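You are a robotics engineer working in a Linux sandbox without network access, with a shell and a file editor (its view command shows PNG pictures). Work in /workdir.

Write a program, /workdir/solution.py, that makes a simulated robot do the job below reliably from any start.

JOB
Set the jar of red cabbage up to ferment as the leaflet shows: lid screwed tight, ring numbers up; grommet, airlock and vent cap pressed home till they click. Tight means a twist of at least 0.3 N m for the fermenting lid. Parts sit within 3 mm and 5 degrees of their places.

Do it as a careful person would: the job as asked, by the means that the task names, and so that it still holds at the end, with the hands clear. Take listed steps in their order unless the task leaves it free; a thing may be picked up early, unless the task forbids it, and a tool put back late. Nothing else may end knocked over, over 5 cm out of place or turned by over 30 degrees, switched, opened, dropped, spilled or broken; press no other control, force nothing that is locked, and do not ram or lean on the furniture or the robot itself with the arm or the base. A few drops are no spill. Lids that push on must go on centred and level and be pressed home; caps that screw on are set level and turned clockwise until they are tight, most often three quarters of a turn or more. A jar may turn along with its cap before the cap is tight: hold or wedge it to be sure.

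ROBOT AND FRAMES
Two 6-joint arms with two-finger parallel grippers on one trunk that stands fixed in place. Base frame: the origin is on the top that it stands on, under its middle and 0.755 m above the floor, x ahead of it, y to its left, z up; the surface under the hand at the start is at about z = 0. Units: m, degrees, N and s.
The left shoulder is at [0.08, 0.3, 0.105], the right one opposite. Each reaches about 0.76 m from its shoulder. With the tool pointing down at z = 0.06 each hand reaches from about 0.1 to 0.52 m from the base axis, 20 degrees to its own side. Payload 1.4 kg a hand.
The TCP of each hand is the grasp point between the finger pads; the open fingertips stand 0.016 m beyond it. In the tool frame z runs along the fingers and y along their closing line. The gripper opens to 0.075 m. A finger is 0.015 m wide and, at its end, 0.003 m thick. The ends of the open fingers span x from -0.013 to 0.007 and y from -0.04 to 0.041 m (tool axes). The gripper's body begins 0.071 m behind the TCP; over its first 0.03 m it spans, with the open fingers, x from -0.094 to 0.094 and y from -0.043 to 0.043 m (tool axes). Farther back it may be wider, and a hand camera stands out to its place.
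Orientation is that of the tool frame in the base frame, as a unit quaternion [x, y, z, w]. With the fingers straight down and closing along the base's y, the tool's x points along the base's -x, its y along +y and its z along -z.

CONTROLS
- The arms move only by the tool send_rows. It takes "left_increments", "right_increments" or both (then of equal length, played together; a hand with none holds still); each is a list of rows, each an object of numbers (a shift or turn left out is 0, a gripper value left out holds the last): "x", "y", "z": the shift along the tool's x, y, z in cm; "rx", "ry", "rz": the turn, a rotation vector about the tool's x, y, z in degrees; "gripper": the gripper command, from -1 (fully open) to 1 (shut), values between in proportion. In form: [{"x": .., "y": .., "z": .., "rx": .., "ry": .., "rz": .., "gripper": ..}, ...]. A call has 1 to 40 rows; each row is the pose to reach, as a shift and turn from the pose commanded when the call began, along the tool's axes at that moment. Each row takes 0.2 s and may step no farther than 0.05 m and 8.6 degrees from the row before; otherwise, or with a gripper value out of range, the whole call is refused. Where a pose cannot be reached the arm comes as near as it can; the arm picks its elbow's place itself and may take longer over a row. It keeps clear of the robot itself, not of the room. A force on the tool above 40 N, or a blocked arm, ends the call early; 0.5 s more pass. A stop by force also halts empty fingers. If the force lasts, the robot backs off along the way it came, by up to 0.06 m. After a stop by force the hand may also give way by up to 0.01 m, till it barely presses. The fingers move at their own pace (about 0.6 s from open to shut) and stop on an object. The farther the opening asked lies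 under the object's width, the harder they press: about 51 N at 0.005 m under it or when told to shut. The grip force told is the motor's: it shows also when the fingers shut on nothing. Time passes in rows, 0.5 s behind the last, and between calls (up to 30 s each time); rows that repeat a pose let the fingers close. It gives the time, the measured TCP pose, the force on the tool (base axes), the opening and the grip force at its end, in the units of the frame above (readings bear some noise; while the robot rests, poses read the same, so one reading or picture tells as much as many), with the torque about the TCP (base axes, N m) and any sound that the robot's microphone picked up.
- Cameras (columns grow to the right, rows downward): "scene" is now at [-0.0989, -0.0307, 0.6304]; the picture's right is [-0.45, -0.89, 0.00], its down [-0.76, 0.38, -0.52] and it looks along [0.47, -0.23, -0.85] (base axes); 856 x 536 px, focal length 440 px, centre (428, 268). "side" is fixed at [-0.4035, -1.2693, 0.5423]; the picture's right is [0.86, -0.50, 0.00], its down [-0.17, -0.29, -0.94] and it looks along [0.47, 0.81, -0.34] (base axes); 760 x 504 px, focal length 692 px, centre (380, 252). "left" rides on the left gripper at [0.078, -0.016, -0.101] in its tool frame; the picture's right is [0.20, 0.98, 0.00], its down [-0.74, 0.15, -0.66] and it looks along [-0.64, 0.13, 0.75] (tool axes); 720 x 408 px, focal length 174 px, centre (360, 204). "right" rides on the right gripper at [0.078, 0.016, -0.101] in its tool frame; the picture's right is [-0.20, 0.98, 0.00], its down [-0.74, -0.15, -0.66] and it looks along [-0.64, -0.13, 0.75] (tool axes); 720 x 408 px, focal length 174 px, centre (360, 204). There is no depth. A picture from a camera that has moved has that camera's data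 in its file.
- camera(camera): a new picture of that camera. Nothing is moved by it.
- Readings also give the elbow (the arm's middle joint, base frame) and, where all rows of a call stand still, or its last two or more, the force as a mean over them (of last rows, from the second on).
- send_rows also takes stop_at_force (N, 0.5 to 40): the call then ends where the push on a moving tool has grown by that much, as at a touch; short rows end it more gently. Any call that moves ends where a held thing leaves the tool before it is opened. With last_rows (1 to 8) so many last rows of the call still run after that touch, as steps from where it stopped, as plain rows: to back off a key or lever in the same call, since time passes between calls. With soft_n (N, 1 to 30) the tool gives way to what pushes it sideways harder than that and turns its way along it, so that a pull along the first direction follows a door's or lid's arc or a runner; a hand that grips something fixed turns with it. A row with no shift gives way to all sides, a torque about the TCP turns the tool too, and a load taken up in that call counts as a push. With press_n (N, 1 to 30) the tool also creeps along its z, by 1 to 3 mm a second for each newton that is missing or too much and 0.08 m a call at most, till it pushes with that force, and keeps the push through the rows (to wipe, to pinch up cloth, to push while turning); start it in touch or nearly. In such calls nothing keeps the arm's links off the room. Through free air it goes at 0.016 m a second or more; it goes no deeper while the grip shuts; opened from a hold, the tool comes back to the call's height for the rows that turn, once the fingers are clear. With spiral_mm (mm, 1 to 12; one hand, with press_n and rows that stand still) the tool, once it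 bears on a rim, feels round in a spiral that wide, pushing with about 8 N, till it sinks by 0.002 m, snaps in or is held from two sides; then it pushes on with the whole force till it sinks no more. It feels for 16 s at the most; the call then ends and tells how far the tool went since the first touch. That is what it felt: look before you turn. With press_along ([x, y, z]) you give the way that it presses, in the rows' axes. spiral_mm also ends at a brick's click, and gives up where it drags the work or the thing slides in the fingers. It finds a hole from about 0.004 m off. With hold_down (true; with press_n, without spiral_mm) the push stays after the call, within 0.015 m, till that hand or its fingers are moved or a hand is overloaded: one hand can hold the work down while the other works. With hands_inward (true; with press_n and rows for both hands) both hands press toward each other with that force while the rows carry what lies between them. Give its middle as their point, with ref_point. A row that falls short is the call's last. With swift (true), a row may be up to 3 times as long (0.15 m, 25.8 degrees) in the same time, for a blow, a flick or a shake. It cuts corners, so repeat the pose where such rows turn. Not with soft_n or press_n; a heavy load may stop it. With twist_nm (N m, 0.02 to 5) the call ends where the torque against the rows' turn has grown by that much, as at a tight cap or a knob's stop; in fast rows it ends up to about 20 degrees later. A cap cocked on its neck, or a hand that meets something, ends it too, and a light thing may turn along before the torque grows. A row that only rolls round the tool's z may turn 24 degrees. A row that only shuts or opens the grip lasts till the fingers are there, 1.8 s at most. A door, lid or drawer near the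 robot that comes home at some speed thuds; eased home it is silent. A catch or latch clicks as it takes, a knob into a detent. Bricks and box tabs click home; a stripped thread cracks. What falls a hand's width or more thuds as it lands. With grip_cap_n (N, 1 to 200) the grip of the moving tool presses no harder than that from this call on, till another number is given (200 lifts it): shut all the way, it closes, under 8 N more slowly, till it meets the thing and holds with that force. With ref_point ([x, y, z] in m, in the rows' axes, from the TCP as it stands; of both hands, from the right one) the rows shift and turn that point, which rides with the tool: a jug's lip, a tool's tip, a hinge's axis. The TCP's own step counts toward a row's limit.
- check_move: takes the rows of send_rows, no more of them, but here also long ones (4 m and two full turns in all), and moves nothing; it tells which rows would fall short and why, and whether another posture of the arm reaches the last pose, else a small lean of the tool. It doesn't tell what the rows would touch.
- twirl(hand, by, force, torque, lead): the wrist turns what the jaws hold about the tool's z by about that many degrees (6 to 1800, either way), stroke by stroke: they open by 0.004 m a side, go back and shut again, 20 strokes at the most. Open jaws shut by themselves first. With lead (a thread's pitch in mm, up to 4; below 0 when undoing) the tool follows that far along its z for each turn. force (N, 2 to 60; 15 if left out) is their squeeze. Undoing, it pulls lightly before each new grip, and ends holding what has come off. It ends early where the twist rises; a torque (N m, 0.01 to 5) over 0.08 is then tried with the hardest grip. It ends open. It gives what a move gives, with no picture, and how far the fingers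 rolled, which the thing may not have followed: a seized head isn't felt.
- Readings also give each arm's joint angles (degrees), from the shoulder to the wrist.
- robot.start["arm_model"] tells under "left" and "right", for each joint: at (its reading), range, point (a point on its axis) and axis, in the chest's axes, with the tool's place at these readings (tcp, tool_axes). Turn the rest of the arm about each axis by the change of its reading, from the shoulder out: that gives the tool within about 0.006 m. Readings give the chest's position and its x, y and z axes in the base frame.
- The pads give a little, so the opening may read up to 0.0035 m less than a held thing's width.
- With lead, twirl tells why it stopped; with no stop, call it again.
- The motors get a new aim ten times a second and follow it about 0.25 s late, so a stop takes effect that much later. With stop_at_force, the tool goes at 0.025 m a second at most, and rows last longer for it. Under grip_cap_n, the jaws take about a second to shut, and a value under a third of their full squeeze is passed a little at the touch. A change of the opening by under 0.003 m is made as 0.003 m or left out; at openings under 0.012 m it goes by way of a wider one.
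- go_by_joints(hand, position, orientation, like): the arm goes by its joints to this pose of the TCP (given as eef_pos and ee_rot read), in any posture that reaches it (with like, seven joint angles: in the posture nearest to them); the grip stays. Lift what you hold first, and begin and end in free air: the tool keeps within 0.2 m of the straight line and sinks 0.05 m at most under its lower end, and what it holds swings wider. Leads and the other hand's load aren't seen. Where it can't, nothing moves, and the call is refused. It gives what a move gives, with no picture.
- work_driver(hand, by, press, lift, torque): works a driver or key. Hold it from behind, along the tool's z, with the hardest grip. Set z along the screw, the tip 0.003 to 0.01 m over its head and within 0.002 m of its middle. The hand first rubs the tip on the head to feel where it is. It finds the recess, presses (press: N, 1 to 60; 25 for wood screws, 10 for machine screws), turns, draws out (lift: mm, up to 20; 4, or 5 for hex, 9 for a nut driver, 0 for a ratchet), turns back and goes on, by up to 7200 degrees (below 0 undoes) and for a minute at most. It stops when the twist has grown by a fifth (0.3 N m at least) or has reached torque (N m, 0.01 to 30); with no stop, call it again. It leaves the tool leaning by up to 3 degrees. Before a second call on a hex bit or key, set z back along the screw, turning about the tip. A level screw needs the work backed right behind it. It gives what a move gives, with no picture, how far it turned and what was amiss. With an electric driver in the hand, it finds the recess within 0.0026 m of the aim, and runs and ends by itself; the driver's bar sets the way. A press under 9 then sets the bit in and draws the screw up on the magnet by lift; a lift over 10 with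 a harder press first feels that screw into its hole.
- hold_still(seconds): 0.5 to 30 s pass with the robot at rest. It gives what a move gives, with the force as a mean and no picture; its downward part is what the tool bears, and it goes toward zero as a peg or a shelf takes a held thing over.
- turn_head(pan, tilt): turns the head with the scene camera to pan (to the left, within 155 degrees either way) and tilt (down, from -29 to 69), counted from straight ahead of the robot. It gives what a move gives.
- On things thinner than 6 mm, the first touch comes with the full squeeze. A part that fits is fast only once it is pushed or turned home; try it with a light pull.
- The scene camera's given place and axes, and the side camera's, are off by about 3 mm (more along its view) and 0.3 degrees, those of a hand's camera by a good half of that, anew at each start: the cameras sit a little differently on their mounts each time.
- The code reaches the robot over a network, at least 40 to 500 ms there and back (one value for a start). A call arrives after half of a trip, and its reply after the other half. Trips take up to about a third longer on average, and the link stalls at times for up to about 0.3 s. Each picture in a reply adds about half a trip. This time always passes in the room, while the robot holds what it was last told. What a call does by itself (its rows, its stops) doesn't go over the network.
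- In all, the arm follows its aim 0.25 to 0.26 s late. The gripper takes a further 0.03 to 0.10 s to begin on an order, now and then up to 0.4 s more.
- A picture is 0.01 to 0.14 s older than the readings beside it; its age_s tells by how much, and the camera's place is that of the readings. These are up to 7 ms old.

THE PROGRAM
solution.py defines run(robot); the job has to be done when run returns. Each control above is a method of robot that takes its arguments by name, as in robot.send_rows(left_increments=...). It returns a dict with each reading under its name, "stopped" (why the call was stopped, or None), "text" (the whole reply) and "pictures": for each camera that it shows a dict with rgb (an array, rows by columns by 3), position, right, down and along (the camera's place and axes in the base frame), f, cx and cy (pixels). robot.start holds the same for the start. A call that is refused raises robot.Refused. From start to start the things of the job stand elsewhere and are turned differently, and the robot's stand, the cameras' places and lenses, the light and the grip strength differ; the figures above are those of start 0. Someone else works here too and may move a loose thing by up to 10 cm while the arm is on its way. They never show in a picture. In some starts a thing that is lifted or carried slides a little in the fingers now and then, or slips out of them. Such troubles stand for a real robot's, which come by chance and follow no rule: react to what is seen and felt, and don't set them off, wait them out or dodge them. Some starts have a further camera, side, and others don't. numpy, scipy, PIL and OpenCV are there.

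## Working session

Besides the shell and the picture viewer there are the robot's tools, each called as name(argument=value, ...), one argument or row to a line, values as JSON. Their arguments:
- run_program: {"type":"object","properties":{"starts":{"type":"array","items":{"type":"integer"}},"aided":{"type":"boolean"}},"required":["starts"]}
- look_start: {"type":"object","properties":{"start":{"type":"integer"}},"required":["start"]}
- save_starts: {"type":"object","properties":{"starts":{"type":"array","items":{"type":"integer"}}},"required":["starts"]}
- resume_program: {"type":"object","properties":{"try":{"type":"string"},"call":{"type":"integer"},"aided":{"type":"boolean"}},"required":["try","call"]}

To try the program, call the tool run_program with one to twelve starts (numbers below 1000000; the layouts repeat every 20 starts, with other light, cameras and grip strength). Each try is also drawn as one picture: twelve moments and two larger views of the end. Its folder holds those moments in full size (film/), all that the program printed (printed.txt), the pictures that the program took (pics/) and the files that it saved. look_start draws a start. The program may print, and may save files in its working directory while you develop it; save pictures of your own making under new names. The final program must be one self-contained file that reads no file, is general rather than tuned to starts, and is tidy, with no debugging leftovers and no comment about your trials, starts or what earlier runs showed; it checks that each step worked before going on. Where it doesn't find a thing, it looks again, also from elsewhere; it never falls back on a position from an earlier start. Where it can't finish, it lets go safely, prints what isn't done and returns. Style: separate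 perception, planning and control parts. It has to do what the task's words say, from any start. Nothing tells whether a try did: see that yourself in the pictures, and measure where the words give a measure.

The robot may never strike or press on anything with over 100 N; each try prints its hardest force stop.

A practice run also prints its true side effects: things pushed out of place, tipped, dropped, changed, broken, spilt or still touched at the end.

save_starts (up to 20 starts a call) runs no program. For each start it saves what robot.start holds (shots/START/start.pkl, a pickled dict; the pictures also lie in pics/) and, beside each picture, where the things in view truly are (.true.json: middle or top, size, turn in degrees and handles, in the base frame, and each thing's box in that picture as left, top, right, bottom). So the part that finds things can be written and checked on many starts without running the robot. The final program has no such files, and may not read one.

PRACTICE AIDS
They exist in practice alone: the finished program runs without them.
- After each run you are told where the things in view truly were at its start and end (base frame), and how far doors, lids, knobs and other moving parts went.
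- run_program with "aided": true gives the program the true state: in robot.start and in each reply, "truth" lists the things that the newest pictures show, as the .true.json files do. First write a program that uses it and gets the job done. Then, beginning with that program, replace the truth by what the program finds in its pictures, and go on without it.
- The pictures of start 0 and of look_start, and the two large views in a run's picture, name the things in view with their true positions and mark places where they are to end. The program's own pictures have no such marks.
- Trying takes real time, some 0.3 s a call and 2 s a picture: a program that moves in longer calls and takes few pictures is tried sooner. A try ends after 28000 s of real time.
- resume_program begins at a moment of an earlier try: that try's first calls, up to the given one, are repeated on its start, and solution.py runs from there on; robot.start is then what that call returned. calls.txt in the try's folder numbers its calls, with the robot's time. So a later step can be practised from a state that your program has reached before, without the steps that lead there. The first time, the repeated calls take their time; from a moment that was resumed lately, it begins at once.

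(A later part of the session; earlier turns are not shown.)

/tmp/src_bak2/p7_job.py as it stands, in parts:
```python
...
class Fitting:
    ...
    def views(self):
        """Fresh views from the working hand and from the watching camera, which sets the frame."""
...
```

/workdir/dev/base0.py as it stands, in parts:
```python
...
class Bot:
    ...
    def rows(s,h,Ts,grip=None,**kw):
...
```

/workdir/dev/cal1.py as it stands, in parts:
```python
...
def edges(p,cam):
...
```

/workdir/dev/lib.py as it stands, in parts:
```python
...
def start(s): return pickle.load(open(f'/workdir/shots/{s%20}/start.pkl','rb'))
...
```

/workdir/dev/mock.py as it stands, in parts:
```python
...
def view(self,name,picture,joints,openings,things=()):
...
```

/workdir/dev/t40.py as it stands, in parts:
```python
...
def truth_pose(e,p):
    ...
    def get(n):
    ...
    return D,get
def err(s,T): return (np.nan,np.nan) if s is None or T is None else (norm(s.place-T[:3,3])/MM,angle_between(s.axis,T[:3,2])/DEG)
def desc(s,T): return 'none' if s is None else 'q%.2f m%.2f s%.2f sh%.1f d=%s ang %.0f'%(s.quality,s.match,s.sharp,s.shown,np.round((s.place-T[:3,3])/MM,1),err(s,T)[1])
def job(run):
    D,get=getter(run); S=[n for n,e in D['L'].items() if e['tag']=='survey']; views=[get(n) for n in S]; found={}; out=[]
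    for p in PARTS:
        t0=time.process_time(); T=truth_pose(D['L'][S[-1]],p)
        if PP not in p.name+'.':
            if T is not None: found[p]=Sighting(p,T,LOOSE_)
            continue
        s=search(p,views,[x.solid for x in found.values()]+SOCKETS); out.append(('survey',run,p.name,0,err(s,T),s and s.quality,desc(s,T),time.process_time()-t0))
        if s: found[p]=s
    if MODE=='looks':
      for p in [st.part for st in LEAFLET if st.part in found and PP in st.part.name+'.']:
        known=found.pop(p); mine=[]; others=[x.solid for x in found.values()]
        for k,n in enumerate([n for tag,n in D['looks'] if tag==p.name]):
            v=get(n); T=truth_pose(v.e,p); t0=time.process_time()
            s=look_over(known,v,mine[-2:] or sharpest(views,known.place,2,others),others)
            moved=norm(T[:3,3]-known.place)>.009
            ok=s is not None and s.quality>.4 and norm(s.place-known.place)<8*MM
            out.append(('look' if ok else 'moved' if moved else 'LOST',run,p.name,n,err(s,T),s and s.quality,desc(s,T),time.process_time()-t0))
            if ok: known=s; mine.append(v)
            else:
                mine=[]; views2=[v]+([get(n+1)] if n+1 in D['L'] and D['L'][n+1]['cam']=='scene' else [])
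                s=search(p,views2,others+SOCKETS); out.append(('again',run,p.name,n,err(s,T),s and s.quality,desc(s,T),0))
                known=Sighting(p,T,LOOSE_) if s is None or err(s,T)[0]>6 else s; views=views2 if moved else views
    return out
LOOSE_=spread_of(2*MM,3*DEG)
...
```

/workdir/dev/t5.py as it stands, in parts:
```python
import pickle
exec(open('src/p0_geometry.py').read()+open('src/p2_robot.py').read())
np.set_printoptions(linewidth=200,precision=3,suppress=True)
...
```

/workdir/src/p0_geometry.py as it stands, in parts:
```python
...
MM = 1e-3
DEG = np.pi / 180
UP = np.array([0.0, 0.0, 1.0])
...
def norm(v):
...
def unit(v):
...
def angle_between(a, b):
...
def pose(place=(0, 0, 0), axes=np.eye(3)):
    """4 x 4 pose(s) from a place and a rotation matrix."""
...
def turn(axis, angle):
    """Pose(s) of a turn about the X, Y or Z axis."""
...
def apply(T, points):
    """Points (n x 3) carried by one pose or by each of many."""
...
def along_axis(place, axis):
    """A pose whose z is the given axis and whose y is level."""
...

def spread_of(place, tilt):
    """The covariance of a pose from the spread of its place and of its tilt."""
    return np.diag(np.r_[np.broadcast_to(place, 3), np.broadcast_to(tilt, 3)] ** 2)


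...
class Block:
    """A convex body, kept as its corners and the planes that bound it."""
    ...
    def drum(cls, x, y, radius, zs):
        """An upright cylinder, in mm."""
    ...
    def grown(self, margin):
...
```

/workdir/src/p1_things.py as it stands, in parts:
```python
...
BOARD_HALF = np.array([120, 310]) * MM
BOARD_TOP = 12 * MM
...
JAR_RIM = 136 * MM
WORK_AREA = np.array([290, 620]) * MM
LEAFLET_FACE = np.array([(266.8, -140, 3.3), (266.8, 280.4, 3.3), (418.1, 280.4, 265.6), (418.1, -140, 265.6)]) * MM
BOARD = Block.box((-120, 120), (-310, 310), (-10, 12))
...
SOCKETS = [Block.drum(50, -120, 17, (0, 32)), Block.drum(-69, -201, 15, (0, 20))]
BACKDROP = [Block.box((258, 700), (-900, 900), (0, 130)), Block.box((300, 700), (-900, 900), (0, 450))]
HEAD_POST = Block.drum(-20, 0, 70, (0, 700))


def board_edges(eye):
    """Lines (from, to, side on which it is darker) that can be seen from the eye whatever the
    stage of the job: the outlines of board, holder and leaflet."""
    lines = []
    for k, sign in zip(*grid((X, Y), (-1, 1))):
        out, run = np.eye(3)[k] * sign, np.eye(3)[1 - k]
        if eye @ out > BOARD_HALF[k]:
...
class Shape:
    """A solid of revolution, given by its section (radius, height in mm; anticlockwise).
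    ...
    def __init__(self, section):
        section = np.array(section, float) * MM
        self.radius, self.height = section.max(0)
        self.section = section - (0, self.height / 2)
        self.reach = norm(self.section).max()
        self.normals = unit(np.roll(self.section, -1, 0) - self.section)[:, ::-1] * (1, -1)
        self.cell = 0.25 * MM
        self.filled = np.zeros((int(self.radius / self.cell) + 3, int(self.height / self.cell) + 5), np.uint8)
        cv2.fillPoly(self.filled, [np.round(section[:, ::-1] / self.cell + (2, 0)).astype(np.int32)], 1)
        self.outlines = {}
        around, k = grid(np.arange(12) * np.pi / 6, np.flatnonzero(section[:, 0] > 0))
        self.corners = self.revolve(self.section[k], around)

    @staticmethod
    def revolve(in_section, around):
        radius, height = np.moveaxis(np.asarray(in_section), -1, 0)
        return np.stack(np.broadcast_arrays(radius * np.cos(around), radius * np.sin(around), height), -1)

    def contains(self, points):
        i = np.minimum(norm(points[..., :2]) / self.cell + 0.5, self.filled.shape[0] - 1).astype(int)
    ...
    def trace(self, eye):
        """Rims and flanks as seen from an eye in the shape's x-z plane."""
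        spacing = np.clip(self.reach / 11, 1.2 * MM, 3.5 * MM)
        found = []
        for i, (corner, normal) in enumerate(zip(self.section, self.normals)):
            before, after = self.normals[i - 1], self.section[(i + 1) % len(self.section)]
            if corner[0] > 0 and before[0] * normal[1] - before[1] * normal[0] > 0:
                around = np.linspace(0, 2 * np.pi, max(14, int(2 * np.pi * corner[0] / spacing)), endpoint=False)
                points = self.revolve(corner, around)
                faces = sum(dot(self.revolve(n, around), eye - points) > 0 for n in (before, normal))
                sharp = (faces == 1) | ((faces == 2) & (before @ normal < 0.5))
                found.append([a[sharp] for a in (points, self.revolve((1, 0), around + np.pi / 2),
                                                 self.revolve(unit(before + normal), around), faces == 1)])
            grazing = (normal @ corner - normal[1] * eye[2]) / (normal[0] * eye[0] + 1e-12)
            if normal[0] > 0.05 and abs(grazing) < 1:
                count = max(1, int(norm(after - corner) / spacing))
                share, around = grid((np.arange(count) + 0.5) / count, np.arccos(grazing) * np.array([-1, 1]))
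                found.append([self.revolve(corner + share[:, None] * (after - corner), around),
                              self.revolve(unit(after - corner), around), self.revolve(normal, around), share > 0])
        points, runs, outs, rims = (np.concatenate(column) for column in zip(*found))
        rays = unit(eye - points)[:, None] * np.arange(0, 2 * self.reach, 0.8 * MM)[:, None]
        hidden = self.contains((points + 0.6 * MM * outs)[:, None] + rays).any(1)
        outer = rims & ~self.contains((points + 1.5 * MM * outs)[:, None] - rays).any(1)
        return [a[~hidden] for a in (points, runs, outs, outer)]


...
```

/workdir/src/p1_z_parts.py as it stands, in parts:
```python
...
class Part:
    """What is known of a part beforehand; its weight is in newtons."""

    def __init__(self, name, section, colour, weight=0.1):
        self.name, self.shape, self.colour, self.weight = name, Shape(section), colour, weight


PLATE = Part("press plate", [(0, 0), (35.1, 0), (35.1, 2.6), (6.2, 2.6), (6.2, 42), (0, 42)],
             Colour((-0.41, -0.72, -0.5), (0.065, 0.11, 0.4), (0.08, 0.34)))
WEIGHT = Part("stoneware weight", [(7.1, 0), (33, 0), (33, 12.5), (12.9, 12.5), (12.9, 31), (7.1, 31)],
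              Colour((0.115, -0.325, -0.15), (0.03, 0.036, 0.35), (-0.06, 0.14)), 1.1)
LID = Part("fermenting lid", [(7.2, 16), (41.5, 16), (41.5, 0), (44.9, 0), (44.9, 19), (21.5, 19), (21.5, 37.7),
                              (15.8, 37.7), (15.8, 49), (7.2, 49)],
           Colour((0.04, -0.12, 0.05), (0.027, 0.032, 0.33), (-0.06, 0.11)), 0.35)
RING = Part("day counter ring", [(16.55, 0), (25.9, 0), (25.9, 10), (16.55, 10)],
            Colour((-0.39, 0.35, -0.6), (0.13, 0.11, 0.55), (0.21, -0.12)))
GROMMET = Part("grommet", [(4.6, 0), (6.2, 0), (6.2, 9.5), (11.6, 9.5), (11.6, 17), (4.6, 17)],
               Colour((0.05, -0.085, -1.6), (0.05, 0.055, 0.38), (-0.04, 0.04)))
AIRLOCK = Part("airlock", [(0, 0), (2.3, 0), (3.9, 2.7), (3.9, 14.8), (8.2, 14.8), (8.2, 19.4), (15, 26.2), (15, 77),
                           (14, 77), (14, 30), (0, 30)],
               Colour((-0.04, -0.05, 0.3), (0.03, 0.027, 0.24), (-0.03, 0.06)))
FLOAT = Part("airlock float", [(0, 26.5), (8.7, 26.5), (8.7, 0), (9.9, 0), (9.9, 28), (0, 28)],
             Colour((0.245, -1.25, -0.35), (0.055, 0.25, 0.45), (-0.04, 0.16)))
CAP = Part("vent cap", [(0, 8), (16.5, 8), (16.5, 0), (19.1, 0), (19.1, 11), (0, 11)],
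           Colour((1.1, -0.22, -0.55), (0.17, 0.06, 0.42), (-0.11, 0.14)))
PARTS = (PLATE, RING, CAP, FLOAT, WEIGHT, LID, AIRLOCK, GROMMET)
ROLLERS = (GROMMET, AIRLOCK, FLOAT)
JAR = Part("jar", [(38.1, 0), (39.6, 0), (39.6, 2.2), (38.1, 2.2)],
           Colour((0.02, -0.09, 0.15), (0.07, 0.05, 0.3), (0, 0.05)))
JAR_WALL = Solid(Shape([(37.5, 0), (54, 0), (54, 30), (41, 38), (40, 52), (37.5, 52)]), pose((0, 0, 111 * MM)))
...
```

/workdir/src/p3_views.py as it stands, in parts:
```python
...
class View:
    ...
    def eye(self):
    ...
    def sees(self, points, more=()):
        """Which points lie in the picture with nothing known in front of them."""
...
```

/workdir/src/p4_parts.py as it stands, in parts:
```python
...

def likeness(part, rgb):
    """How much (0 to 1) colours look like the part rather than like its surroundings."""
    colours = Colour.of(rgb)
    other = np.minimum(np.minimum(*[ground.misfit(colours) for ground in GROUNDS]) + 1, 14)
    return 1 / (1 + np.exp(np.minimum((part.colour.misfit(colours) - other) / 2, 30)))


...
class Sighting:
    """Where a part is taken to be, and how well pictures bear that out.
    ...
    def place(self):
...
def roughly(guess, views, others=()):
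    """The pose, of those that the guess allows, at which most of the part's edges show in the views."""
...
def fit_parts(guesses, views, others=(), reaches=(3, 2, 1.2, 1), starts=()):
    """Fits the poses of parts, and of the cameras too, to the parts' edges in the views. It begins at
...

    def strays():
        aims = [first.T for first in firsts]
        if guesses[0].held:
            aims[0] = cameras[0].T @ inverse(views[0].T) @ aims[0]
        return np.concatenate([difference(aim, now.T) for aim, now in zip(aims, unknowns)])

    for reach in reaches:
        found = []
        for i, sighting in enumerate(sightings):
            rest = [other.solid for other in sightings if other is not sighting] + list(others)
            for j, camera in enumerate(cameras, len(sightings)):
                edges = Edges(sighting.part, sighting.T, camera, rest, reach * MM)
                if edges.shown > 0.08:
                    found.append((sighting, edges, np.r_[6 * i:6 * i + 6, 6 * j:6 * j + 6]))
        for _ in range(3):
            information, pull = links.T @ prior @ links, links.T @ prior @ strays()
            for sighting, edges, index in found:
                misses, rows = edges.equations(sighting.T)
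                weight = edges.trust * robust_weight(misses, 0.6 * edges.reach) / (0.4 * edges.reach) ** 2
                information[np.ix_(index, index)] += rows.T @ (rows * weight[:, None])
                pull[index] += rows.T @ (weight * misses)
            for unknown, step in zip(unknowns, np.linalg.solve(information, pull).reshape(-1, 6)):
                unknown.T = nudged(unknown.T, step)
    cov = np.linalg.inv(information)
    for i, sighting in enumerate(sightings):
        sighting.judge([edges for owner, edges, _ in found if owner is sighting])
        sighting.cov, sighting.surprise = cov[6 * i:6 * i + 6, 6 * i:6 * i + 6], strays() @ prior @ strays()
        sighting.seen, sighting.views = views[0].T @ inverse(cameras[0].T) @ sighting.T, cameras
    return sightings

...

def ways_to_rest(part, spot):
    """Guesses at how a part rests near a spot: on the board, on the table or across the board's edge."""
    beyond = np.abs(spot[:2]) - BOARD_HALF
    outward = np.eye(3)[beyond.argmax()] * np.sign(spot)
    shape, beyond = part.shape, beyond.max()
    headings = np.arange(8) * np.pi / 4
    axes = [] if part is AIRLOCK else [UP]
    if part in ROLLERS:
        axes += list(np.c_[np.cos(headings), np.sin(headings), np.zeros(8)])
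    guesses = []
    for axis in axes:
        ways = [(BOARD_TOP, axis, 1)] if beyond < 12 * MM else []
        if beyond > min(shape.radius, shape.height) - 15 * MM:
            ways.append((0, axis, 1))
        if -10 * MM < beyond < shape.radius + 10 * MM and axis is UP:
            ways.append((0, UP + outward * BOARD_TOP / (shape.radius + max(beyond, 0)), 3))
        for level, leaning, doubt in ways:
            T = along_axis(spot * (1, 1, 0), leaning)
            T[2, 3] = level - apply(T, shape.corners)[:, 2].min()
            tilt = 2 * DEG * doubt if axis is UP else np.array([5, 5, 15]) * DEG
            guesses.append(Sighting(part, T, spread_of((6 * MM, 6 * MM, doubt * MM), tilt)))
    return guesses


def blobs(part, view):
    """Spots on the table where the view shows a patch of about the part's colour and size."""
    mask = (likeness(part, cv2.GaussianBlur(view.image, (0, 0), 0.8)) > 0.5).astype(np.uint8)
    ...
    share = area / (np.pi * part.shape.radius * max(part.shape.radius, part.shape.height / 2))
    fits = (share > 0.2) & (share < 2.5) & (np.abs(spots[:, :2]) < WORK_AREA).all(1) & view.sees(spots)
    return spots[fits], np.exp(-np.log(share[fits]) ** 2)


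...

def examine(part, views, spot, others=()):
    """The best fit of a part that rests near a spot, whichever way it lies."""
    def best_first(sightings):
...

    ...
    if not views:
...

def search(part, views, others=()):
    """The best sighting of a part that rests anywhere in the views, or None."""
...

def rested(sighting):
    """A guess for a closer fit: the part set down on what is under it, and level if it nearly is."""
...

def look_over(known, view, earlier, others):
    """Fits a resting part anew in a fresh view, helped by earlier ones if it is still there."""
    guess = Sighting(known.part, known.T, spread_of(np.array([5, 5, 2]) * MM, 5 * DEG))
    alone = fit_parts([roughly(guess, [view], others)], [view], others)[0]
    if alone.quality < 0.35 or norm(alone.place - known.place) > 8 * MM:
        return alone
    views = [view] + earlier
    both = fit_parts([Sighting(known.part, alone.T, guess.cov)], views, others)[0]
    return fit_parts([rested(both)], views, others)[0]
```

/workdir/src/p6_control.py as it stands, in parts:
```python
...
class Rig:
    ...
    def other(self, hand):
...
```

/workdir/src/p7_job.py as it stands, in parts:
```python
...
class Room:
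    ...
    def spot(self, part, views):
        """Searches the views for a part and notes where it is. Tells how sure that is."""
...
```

```bash
cd /workdir && cp -r src dev/src_026 && python3 - <<'E'
import re
def sub(f,a,b,n=1):
    s=open(f).read(); assert s.count(a)>=1,(f,a); open(f,'w').write(s.replace(a,b) if n==0 else s.replace(a,b,n))
f='src/p1_things.py'
sub(f,'''        self.corners = self.revolve(self.section[k], around)
''','''        self.corners = self.revolve(self.section[k], around)
        self.spacing = np.clip(self.reach / 11, 1.2 * MM, 3.5 * MM)
        rings = np.concatenate([np.linspace(a, b, int(norm(b - a) / self.spacing) + 1, endpoint=False)
                                for a, b in zip(self.section, np.roll(self.section, -1, 0))])
        self.surface = np.concatenate([self.revolve(ring, circle(ring[0], self.spacing)) for ring in rings])
        radii, heights = np.nonzero(self.filled)
        self.centre_of_mass = UP * ((np.average(heights, weights=radii) - 2) * self.cell - self.height / 2)
''')
sub(f,'''        spacing = np.clip(self.reach / 11, 1.2 * MM, 3.5 * MM)
        found = []''','''        found = []''')
sub(f,"np.linspace(0, 2 * np.pi, max(14, int(2 * np.pi * corner[0] / spacing)), endpoint=False)","circle(corner[0], self.spacing)")
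sub(f,"int(norm(after - corner) / spacing)","int(norm(after - corner) / self.spacing)")
sub(f,"WORK_AREA = np.array([290, 620]) * MM","WORK_AREA = np.array([330, 640]) * MM")
sub(f,"HEAD_POST = Block.drum(-20, 0, 70, (0, 700))\n",'''HEAD_POST = Block.drum(-20, 0, 70, (0, 700))
SCREENS = [BOARD.grown(-2 * MM), Block(np.r_[LEAFLET_FACE, LEAFLET_FACE + (0.1, 0, 0)])]


def ground(points):
    """The height of board or table under some points."""
    inside = (BOARD_HALF - np.abs(points[..., :2])).min(-1)
    return BOARD_TOP * np.clip(inside / (1.5 * MM), 0, 1)
''')
f='src/p0_geometry.py'
sub(f,'''def spread_of(''','''def circle(radius, spacing):
    """Angles that divide a circle into arcs of about a length."""
    return np.linspace(0, 2 * np.pi, max(14, int(2 * np.pi * radius / spacing)), endpoint=False)


def spread_of(''')
f='src/p1_z_parts.py'
sub(f,'''    """What is known of a part beforehand; its weight is in newtons."""

    def __init__(self, name, section, colour, weight=0.1):
        self.name, self.shape, self.colour, self.weight = name, Shape(section), colour, weight
''','''    """What is known of a part beforehand. `rests` are the tilts of its axis (degrees) at which it can
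    lie still, each with a handicap for being unusual. Its weight is in newtons."""

    def __init__(self, name, section, colour, rests, weight=0.1):
        self.name, self.shape, self.colour, self.weight = name, Shape(section), colour, weight
        self.rests = {tilt * DEG: handicap for tilt, handicap in rests.items()}
''')
sub(f,"(0.08, 0.34)))","(0.08, 0.34)), {0: 0, 126: 0.05})")
sub(f,"(-0.06, 0.14)), 1.1)","(-0.06, 0.14)), {0: 0, 90: 0.08, 137: 0.05, 180: 0.08}, 1.1)")
sub(f,"(-0.06, 0.11)), 0.35)","(-0.06, 0.11)), {0: 0, 141: 0.05, 180: 0.08}, 0.35)")
sub(f,"(0.21, -0.12)))","(0.21, -0.12)), {0: 0, 90: 0.08})")
sub(f,"(-0.04, 0.04)))","(-0.04, 0.04)), {0: 0, 60: 0.06, 90: 0.03, 180: 0.06})")
sub(f,"(-0.03, 0.06)))","(-0.03, 0.06)), {90: 0, 180: 0.08})")
sub(f,"(-0.04, 0.16)))","(-0.04, 0.16)), {0: 0, 90: 0.03})")
sub(f,"(-0.11, 0.14)))","(-0.11, 0.14)), {0: 0, 90: 0.08})")
sub(f,"(0, 0.05)))","(0, 0.05)), {})")
sub(f,"[(0, 26.5), (8.7, 26.5), (8.7, 0), (9.9, 0), (9.9, 28), (0, 28)]","[(0, 26.5), (7.4, 26.5), (7.4, 0), (9.8, 0), (9.8, 28), (0, 28)]")
f='src/p4_parts.py'
sub(f,'''                information[np.ix_(index, index)] += rows.T @ (rows * weight[:, None])
                pull[index] += rows.T @ (weight * misses)
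''','''                outer = weight * edges.outer
                weights = np.diag(weight) - np.outer(outer, outer) / (outer.sum() + SWELL ** -2)
                information[np.ix_(index, index)] += rows.T @ weights @ rows
                pull[index] += rows.T @ weights @ misses
''')
sub(f,'''def likeness(part, rgb):''','''SWELL = 0.5  # Pixels by which blur and shading may make a whole outline look wider or narrower.


def likeness(part, rgb):''')
s=open(f).read()
a=s.index('def ways_to_rest'); b=s.index('def blobs'); 
s=s[:a]+'''def settled(part, T):
    """The pose near T in which a part lies still on the board, on the table or across the board's edge."""
    shape, axis = part.shape, T[:3, Z]
    centre = apply(T, [shape.centre_of_mass])[0]
    hinge = unit(np.cross(UP, axis))
    if abs(axis[Z]) > np.cos(45 * DEG) and not (part is LID and axis[Z] < 0 and norm(axis[:2]) > 0.4):
        hinge = np.eye(3)[1 - (np.abs(centre[:2]) - BOARD_HALF).argmax()]
    outward = np.cross(hinge, UP)
    tilt = np.round(np.arctan2(axis @ outward, axis[Z]) / DEG) * DEG
    for span in (12, 12, 12):
        tilts = tilt + np.arange(-span, span + 1) * DEG
        poses = pose(centre, np.c_[outward, hinge, UP]) @ turn(Y, tilts) @ pose(-shape.centre_of_mass)
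        points = apply(poses, shape.surface)
        lifts = (ground(points) - points[..., Z]).max(1)
        if tilts[lifts.argmin()] == tilt:
            break
        tilt = tilts[lifts.argmin()]
    return pose(UP * lifts.min()) @ poses[lifts.argmin()]


def rested(part, T, slack=4 * MM):
    """A guess that a part lies still near a pose. Away from the board's edge, that fixes its height and tilt."""
    T = settled(part, T)
    doubt = 1 if np.ptp(ground(apply(T, part.shape.corners * 1.1))) < 1 * MM or np.abs(T[Z, Z] % 1 - 0.5) > 0.499 else 4
    return Sighting(part, T, spread_of((slack, slack, 0.4 * doubt * MM), (0.6 * doubt * DEG, 0.6 * doubt * DEG, slack / 0.03)))


def ways_to_rest(part, spot):
    """Guesses at how a part rests near a spot, each with its handicap."""
    beyond = np.abs(spot[:2]) - BOARD_HALF
    shifts = (0, -8 * MM, 8 * MM) if -8 * MM < beyond.max() < part.shape.reach + 8 * MM else (0,)
    outward = np.eye(3)[beyond.argmax()] * np.sign(spot)
    guesses = []
    for tilt, handicap in part.rests.items():
        for heading in np.arange(8 if np.sin(tilt) > 0.1 else 1) * np.pi / 4:
            axis, ways = Shape.revolve((np.sin(tilt), np.cos(tilt)), heading), []
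            for shift in shifts:
                way = rested(part, along_axis(spot + shift * outward - axis * part.shape.surface[:, Z].mean(), axis), 7 * MM)
                if all(abs(way.place[Z] - other.place[Z]) > 3 * MM for other in ways):
                    ways.append(way)
            guesses += [(way, handicap) for way in ways]
    return guesses


'''+s[b:]
a=s.index('def examine'); b=s.index('def search')
s=s[:a]+'''def fit_resting(start, views, others):
    """The best fit near a start of a part that lies still. It may lean on something else, though seldom."""
    part, lying = start.part, start
    for reaches in ((3, 2), (2, 1.2, 1)):
        lying = fit_parts([rested(part, lying.T)], views, others, reaches)[0]
    leaning = fit_parts([Sighting(part, start.T, spread_of(5 * MM, 8 * DEG))], views, others)[0]
    return leaning if leaning.quality > lying.quality + 0.15 and len(views) > 1 else lying


def examine(part, views, spot, others):
    """The best fit of a part that rests near a spot, whichever way it lies."""
    def best_first(tries):
        return sorted(tries, key=lambda pair: pair[1] - pair[0].quality)

    tries = best_first((fit_parts([roughly(guess, views[:3], others)], views[:3], others, (3, 1.5))[0], handicap)
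                       for guess, handicap in ways_to_rest(part, spot))
    return best_first((fit_resting(rough, views, others), handicap) for rough, handicap in tries[:4])[0][0]


'''+s[b:]
a=s.index('def rested(sighting)')
s=s[:a]+'''def look_over(known, view, earlier, others):
    """Fits a resting part anew in a fresh view, helped by earlier ones if it is still there."""
    guess = Sighting(known.part, known.T, spread_of(np.array([5, 5, 1]) * MM, np.array([2, 2, 6]) * DEG))
    alone = fit_parts([roughly(guess, [view], others)], [view], others)[0]
    if alone.shown > 0.5 and (alone.quality < 0.35 or norm(alone.place - known.place) > 6 * MM):
        return alone
    return fit_resting(alone if alone.shown > 0.5 else known, [view] + earlier, others)
'''
s=s.replace("& view.sees(spots)\n","& view.sees(spots, SCREENS[1:])\n")
open(f,'w').write(s)
f='dev/t40.py'
sub(f,"angle_between(s.axis,T[:3,2])/DEG)","abs(angle_between(s.axis,UP)-angle_between(T[:3,2],UP))/DEG)")
sub(f,"+SOCKETS)","+SOCKETS+SCREENS)",0)
sub(f,"others=[x.solid for x in found.values()]\n","others=[x.solid for x in found.values()]+SCREENS\n")
sub(f,"            v=get(n); T=truth_pose(v.e,p); t0","            v=get(n); T=truth_pose(v.e,p)\n            if T[2,3]>.06 or v.e['truth'][p.name]['at']<max(t['at'] for t in v.e['truth'].values()): continue\n            t0")
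sub(f,"known=Sighting(p,T,LOOSE_) if s is None or err(s,T)[0]>6 else s;","known=s if s and (err(s,T)[0]<6 or p in ROLLERS) else Sighting(p,T,LOOSE_);")
E
export OMP_NUM_THREADS=1 OPENBLAS_NUM_THREADS=1; time python3 dev/t40.py looks 2>&1 | grep -v ^again.*n.*pos | cut -c1-120
```

```text
multiprocessing.pool.RemoteTraceback: 
"""
Traceback (most recent call last):
  File "/workdir/dev/t40.py", line 29, in job
    s=search(p,views,[x.solid for x in found.values()]+SOCKETS+SCREENS); out.append(('survey',run,p.name,0,err(s,T),s an
  File "<string>", line 1262, in search
  File "<string>", line 1245, in examine
  File "<string>", line 1243, in best_first
  File "<string>", line 1245, in <genexpr>
  File "<string>", line 1101, in fit_parts
IndexError: list index out of range
"""

The above exception was the direct cause of the following exception:

Traceback (most recent call last):
  File "/workdir/dev/t40.py", line 52, in <module>
    R=[r for o in Pool(2).map(job,runs,1) for r in o]
                  ~~~~~~~~~~~^^^^^^^^^^^^
IndexError: list index out of range
real	2m42.723s
user	5m1.423s
sys	0m2.490s
```

```bash
cd /workdir && ls && ls dev src && wc -l src/*.py && cat dev/build.sh
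```

```text
__pycache__
dev
kin0.py
kin1.py
pics
runs
shots
solution.py
src
start0
v
dev:
base0.py
build.sh
cal1.pkl
cal1.py
cal2.py
calcol.py
calfin.py
calsec.py
e1.py
e2.py
e3.py
e4.py
e5.py
e6.py
e7.py
e8.py
e_common.py
hooks.py
lib.py
mkset.py
mock.py
mock_more.py
mont.py
moved.py
poses.pkl
sec.sh
set
src_026
sum.sh
t1.py
t10.py
t11.py
t12.py
t13.py
t14.py
t15.py
t16.py
t17.py
t18.py
t19.py
t2.py
t20.py
t21.py
t22.py
t23.py
t24.py
t3.py
t30.py
t31.py
t32.py
t33.py
t34.py
t35.py
t4.py
t40.py
t41.py
t42.py
t5.py
t6.py
t7.py
t8.py
t9.py
vis0.py

src:
p0_geometry.py
p1_things.py
p1_z_parts.py
p2_robot.py
p3_views.py
p4_parts.py
p5_plan.py
p6_control.py
p7_job.py
   169 src/p0_geometry.py
   157 src/p1_things.py
   111 src/p1_z_parts.py
   238 src/p2_robot.py
   266 src/p3_views.py
   334 src/p4_parts.py
   401 src/p5_plan.py
   195 src/p6_control.py
   715 src/p7_job.py
  2586 total
#!/bin/bash
# build.sh [extra files]: concatenates src + extras into solution.py
cd /workdir; cat src/p*.py "$@" > solution.py; python3 -m py_compile solution.py && wc -l solution.py
```

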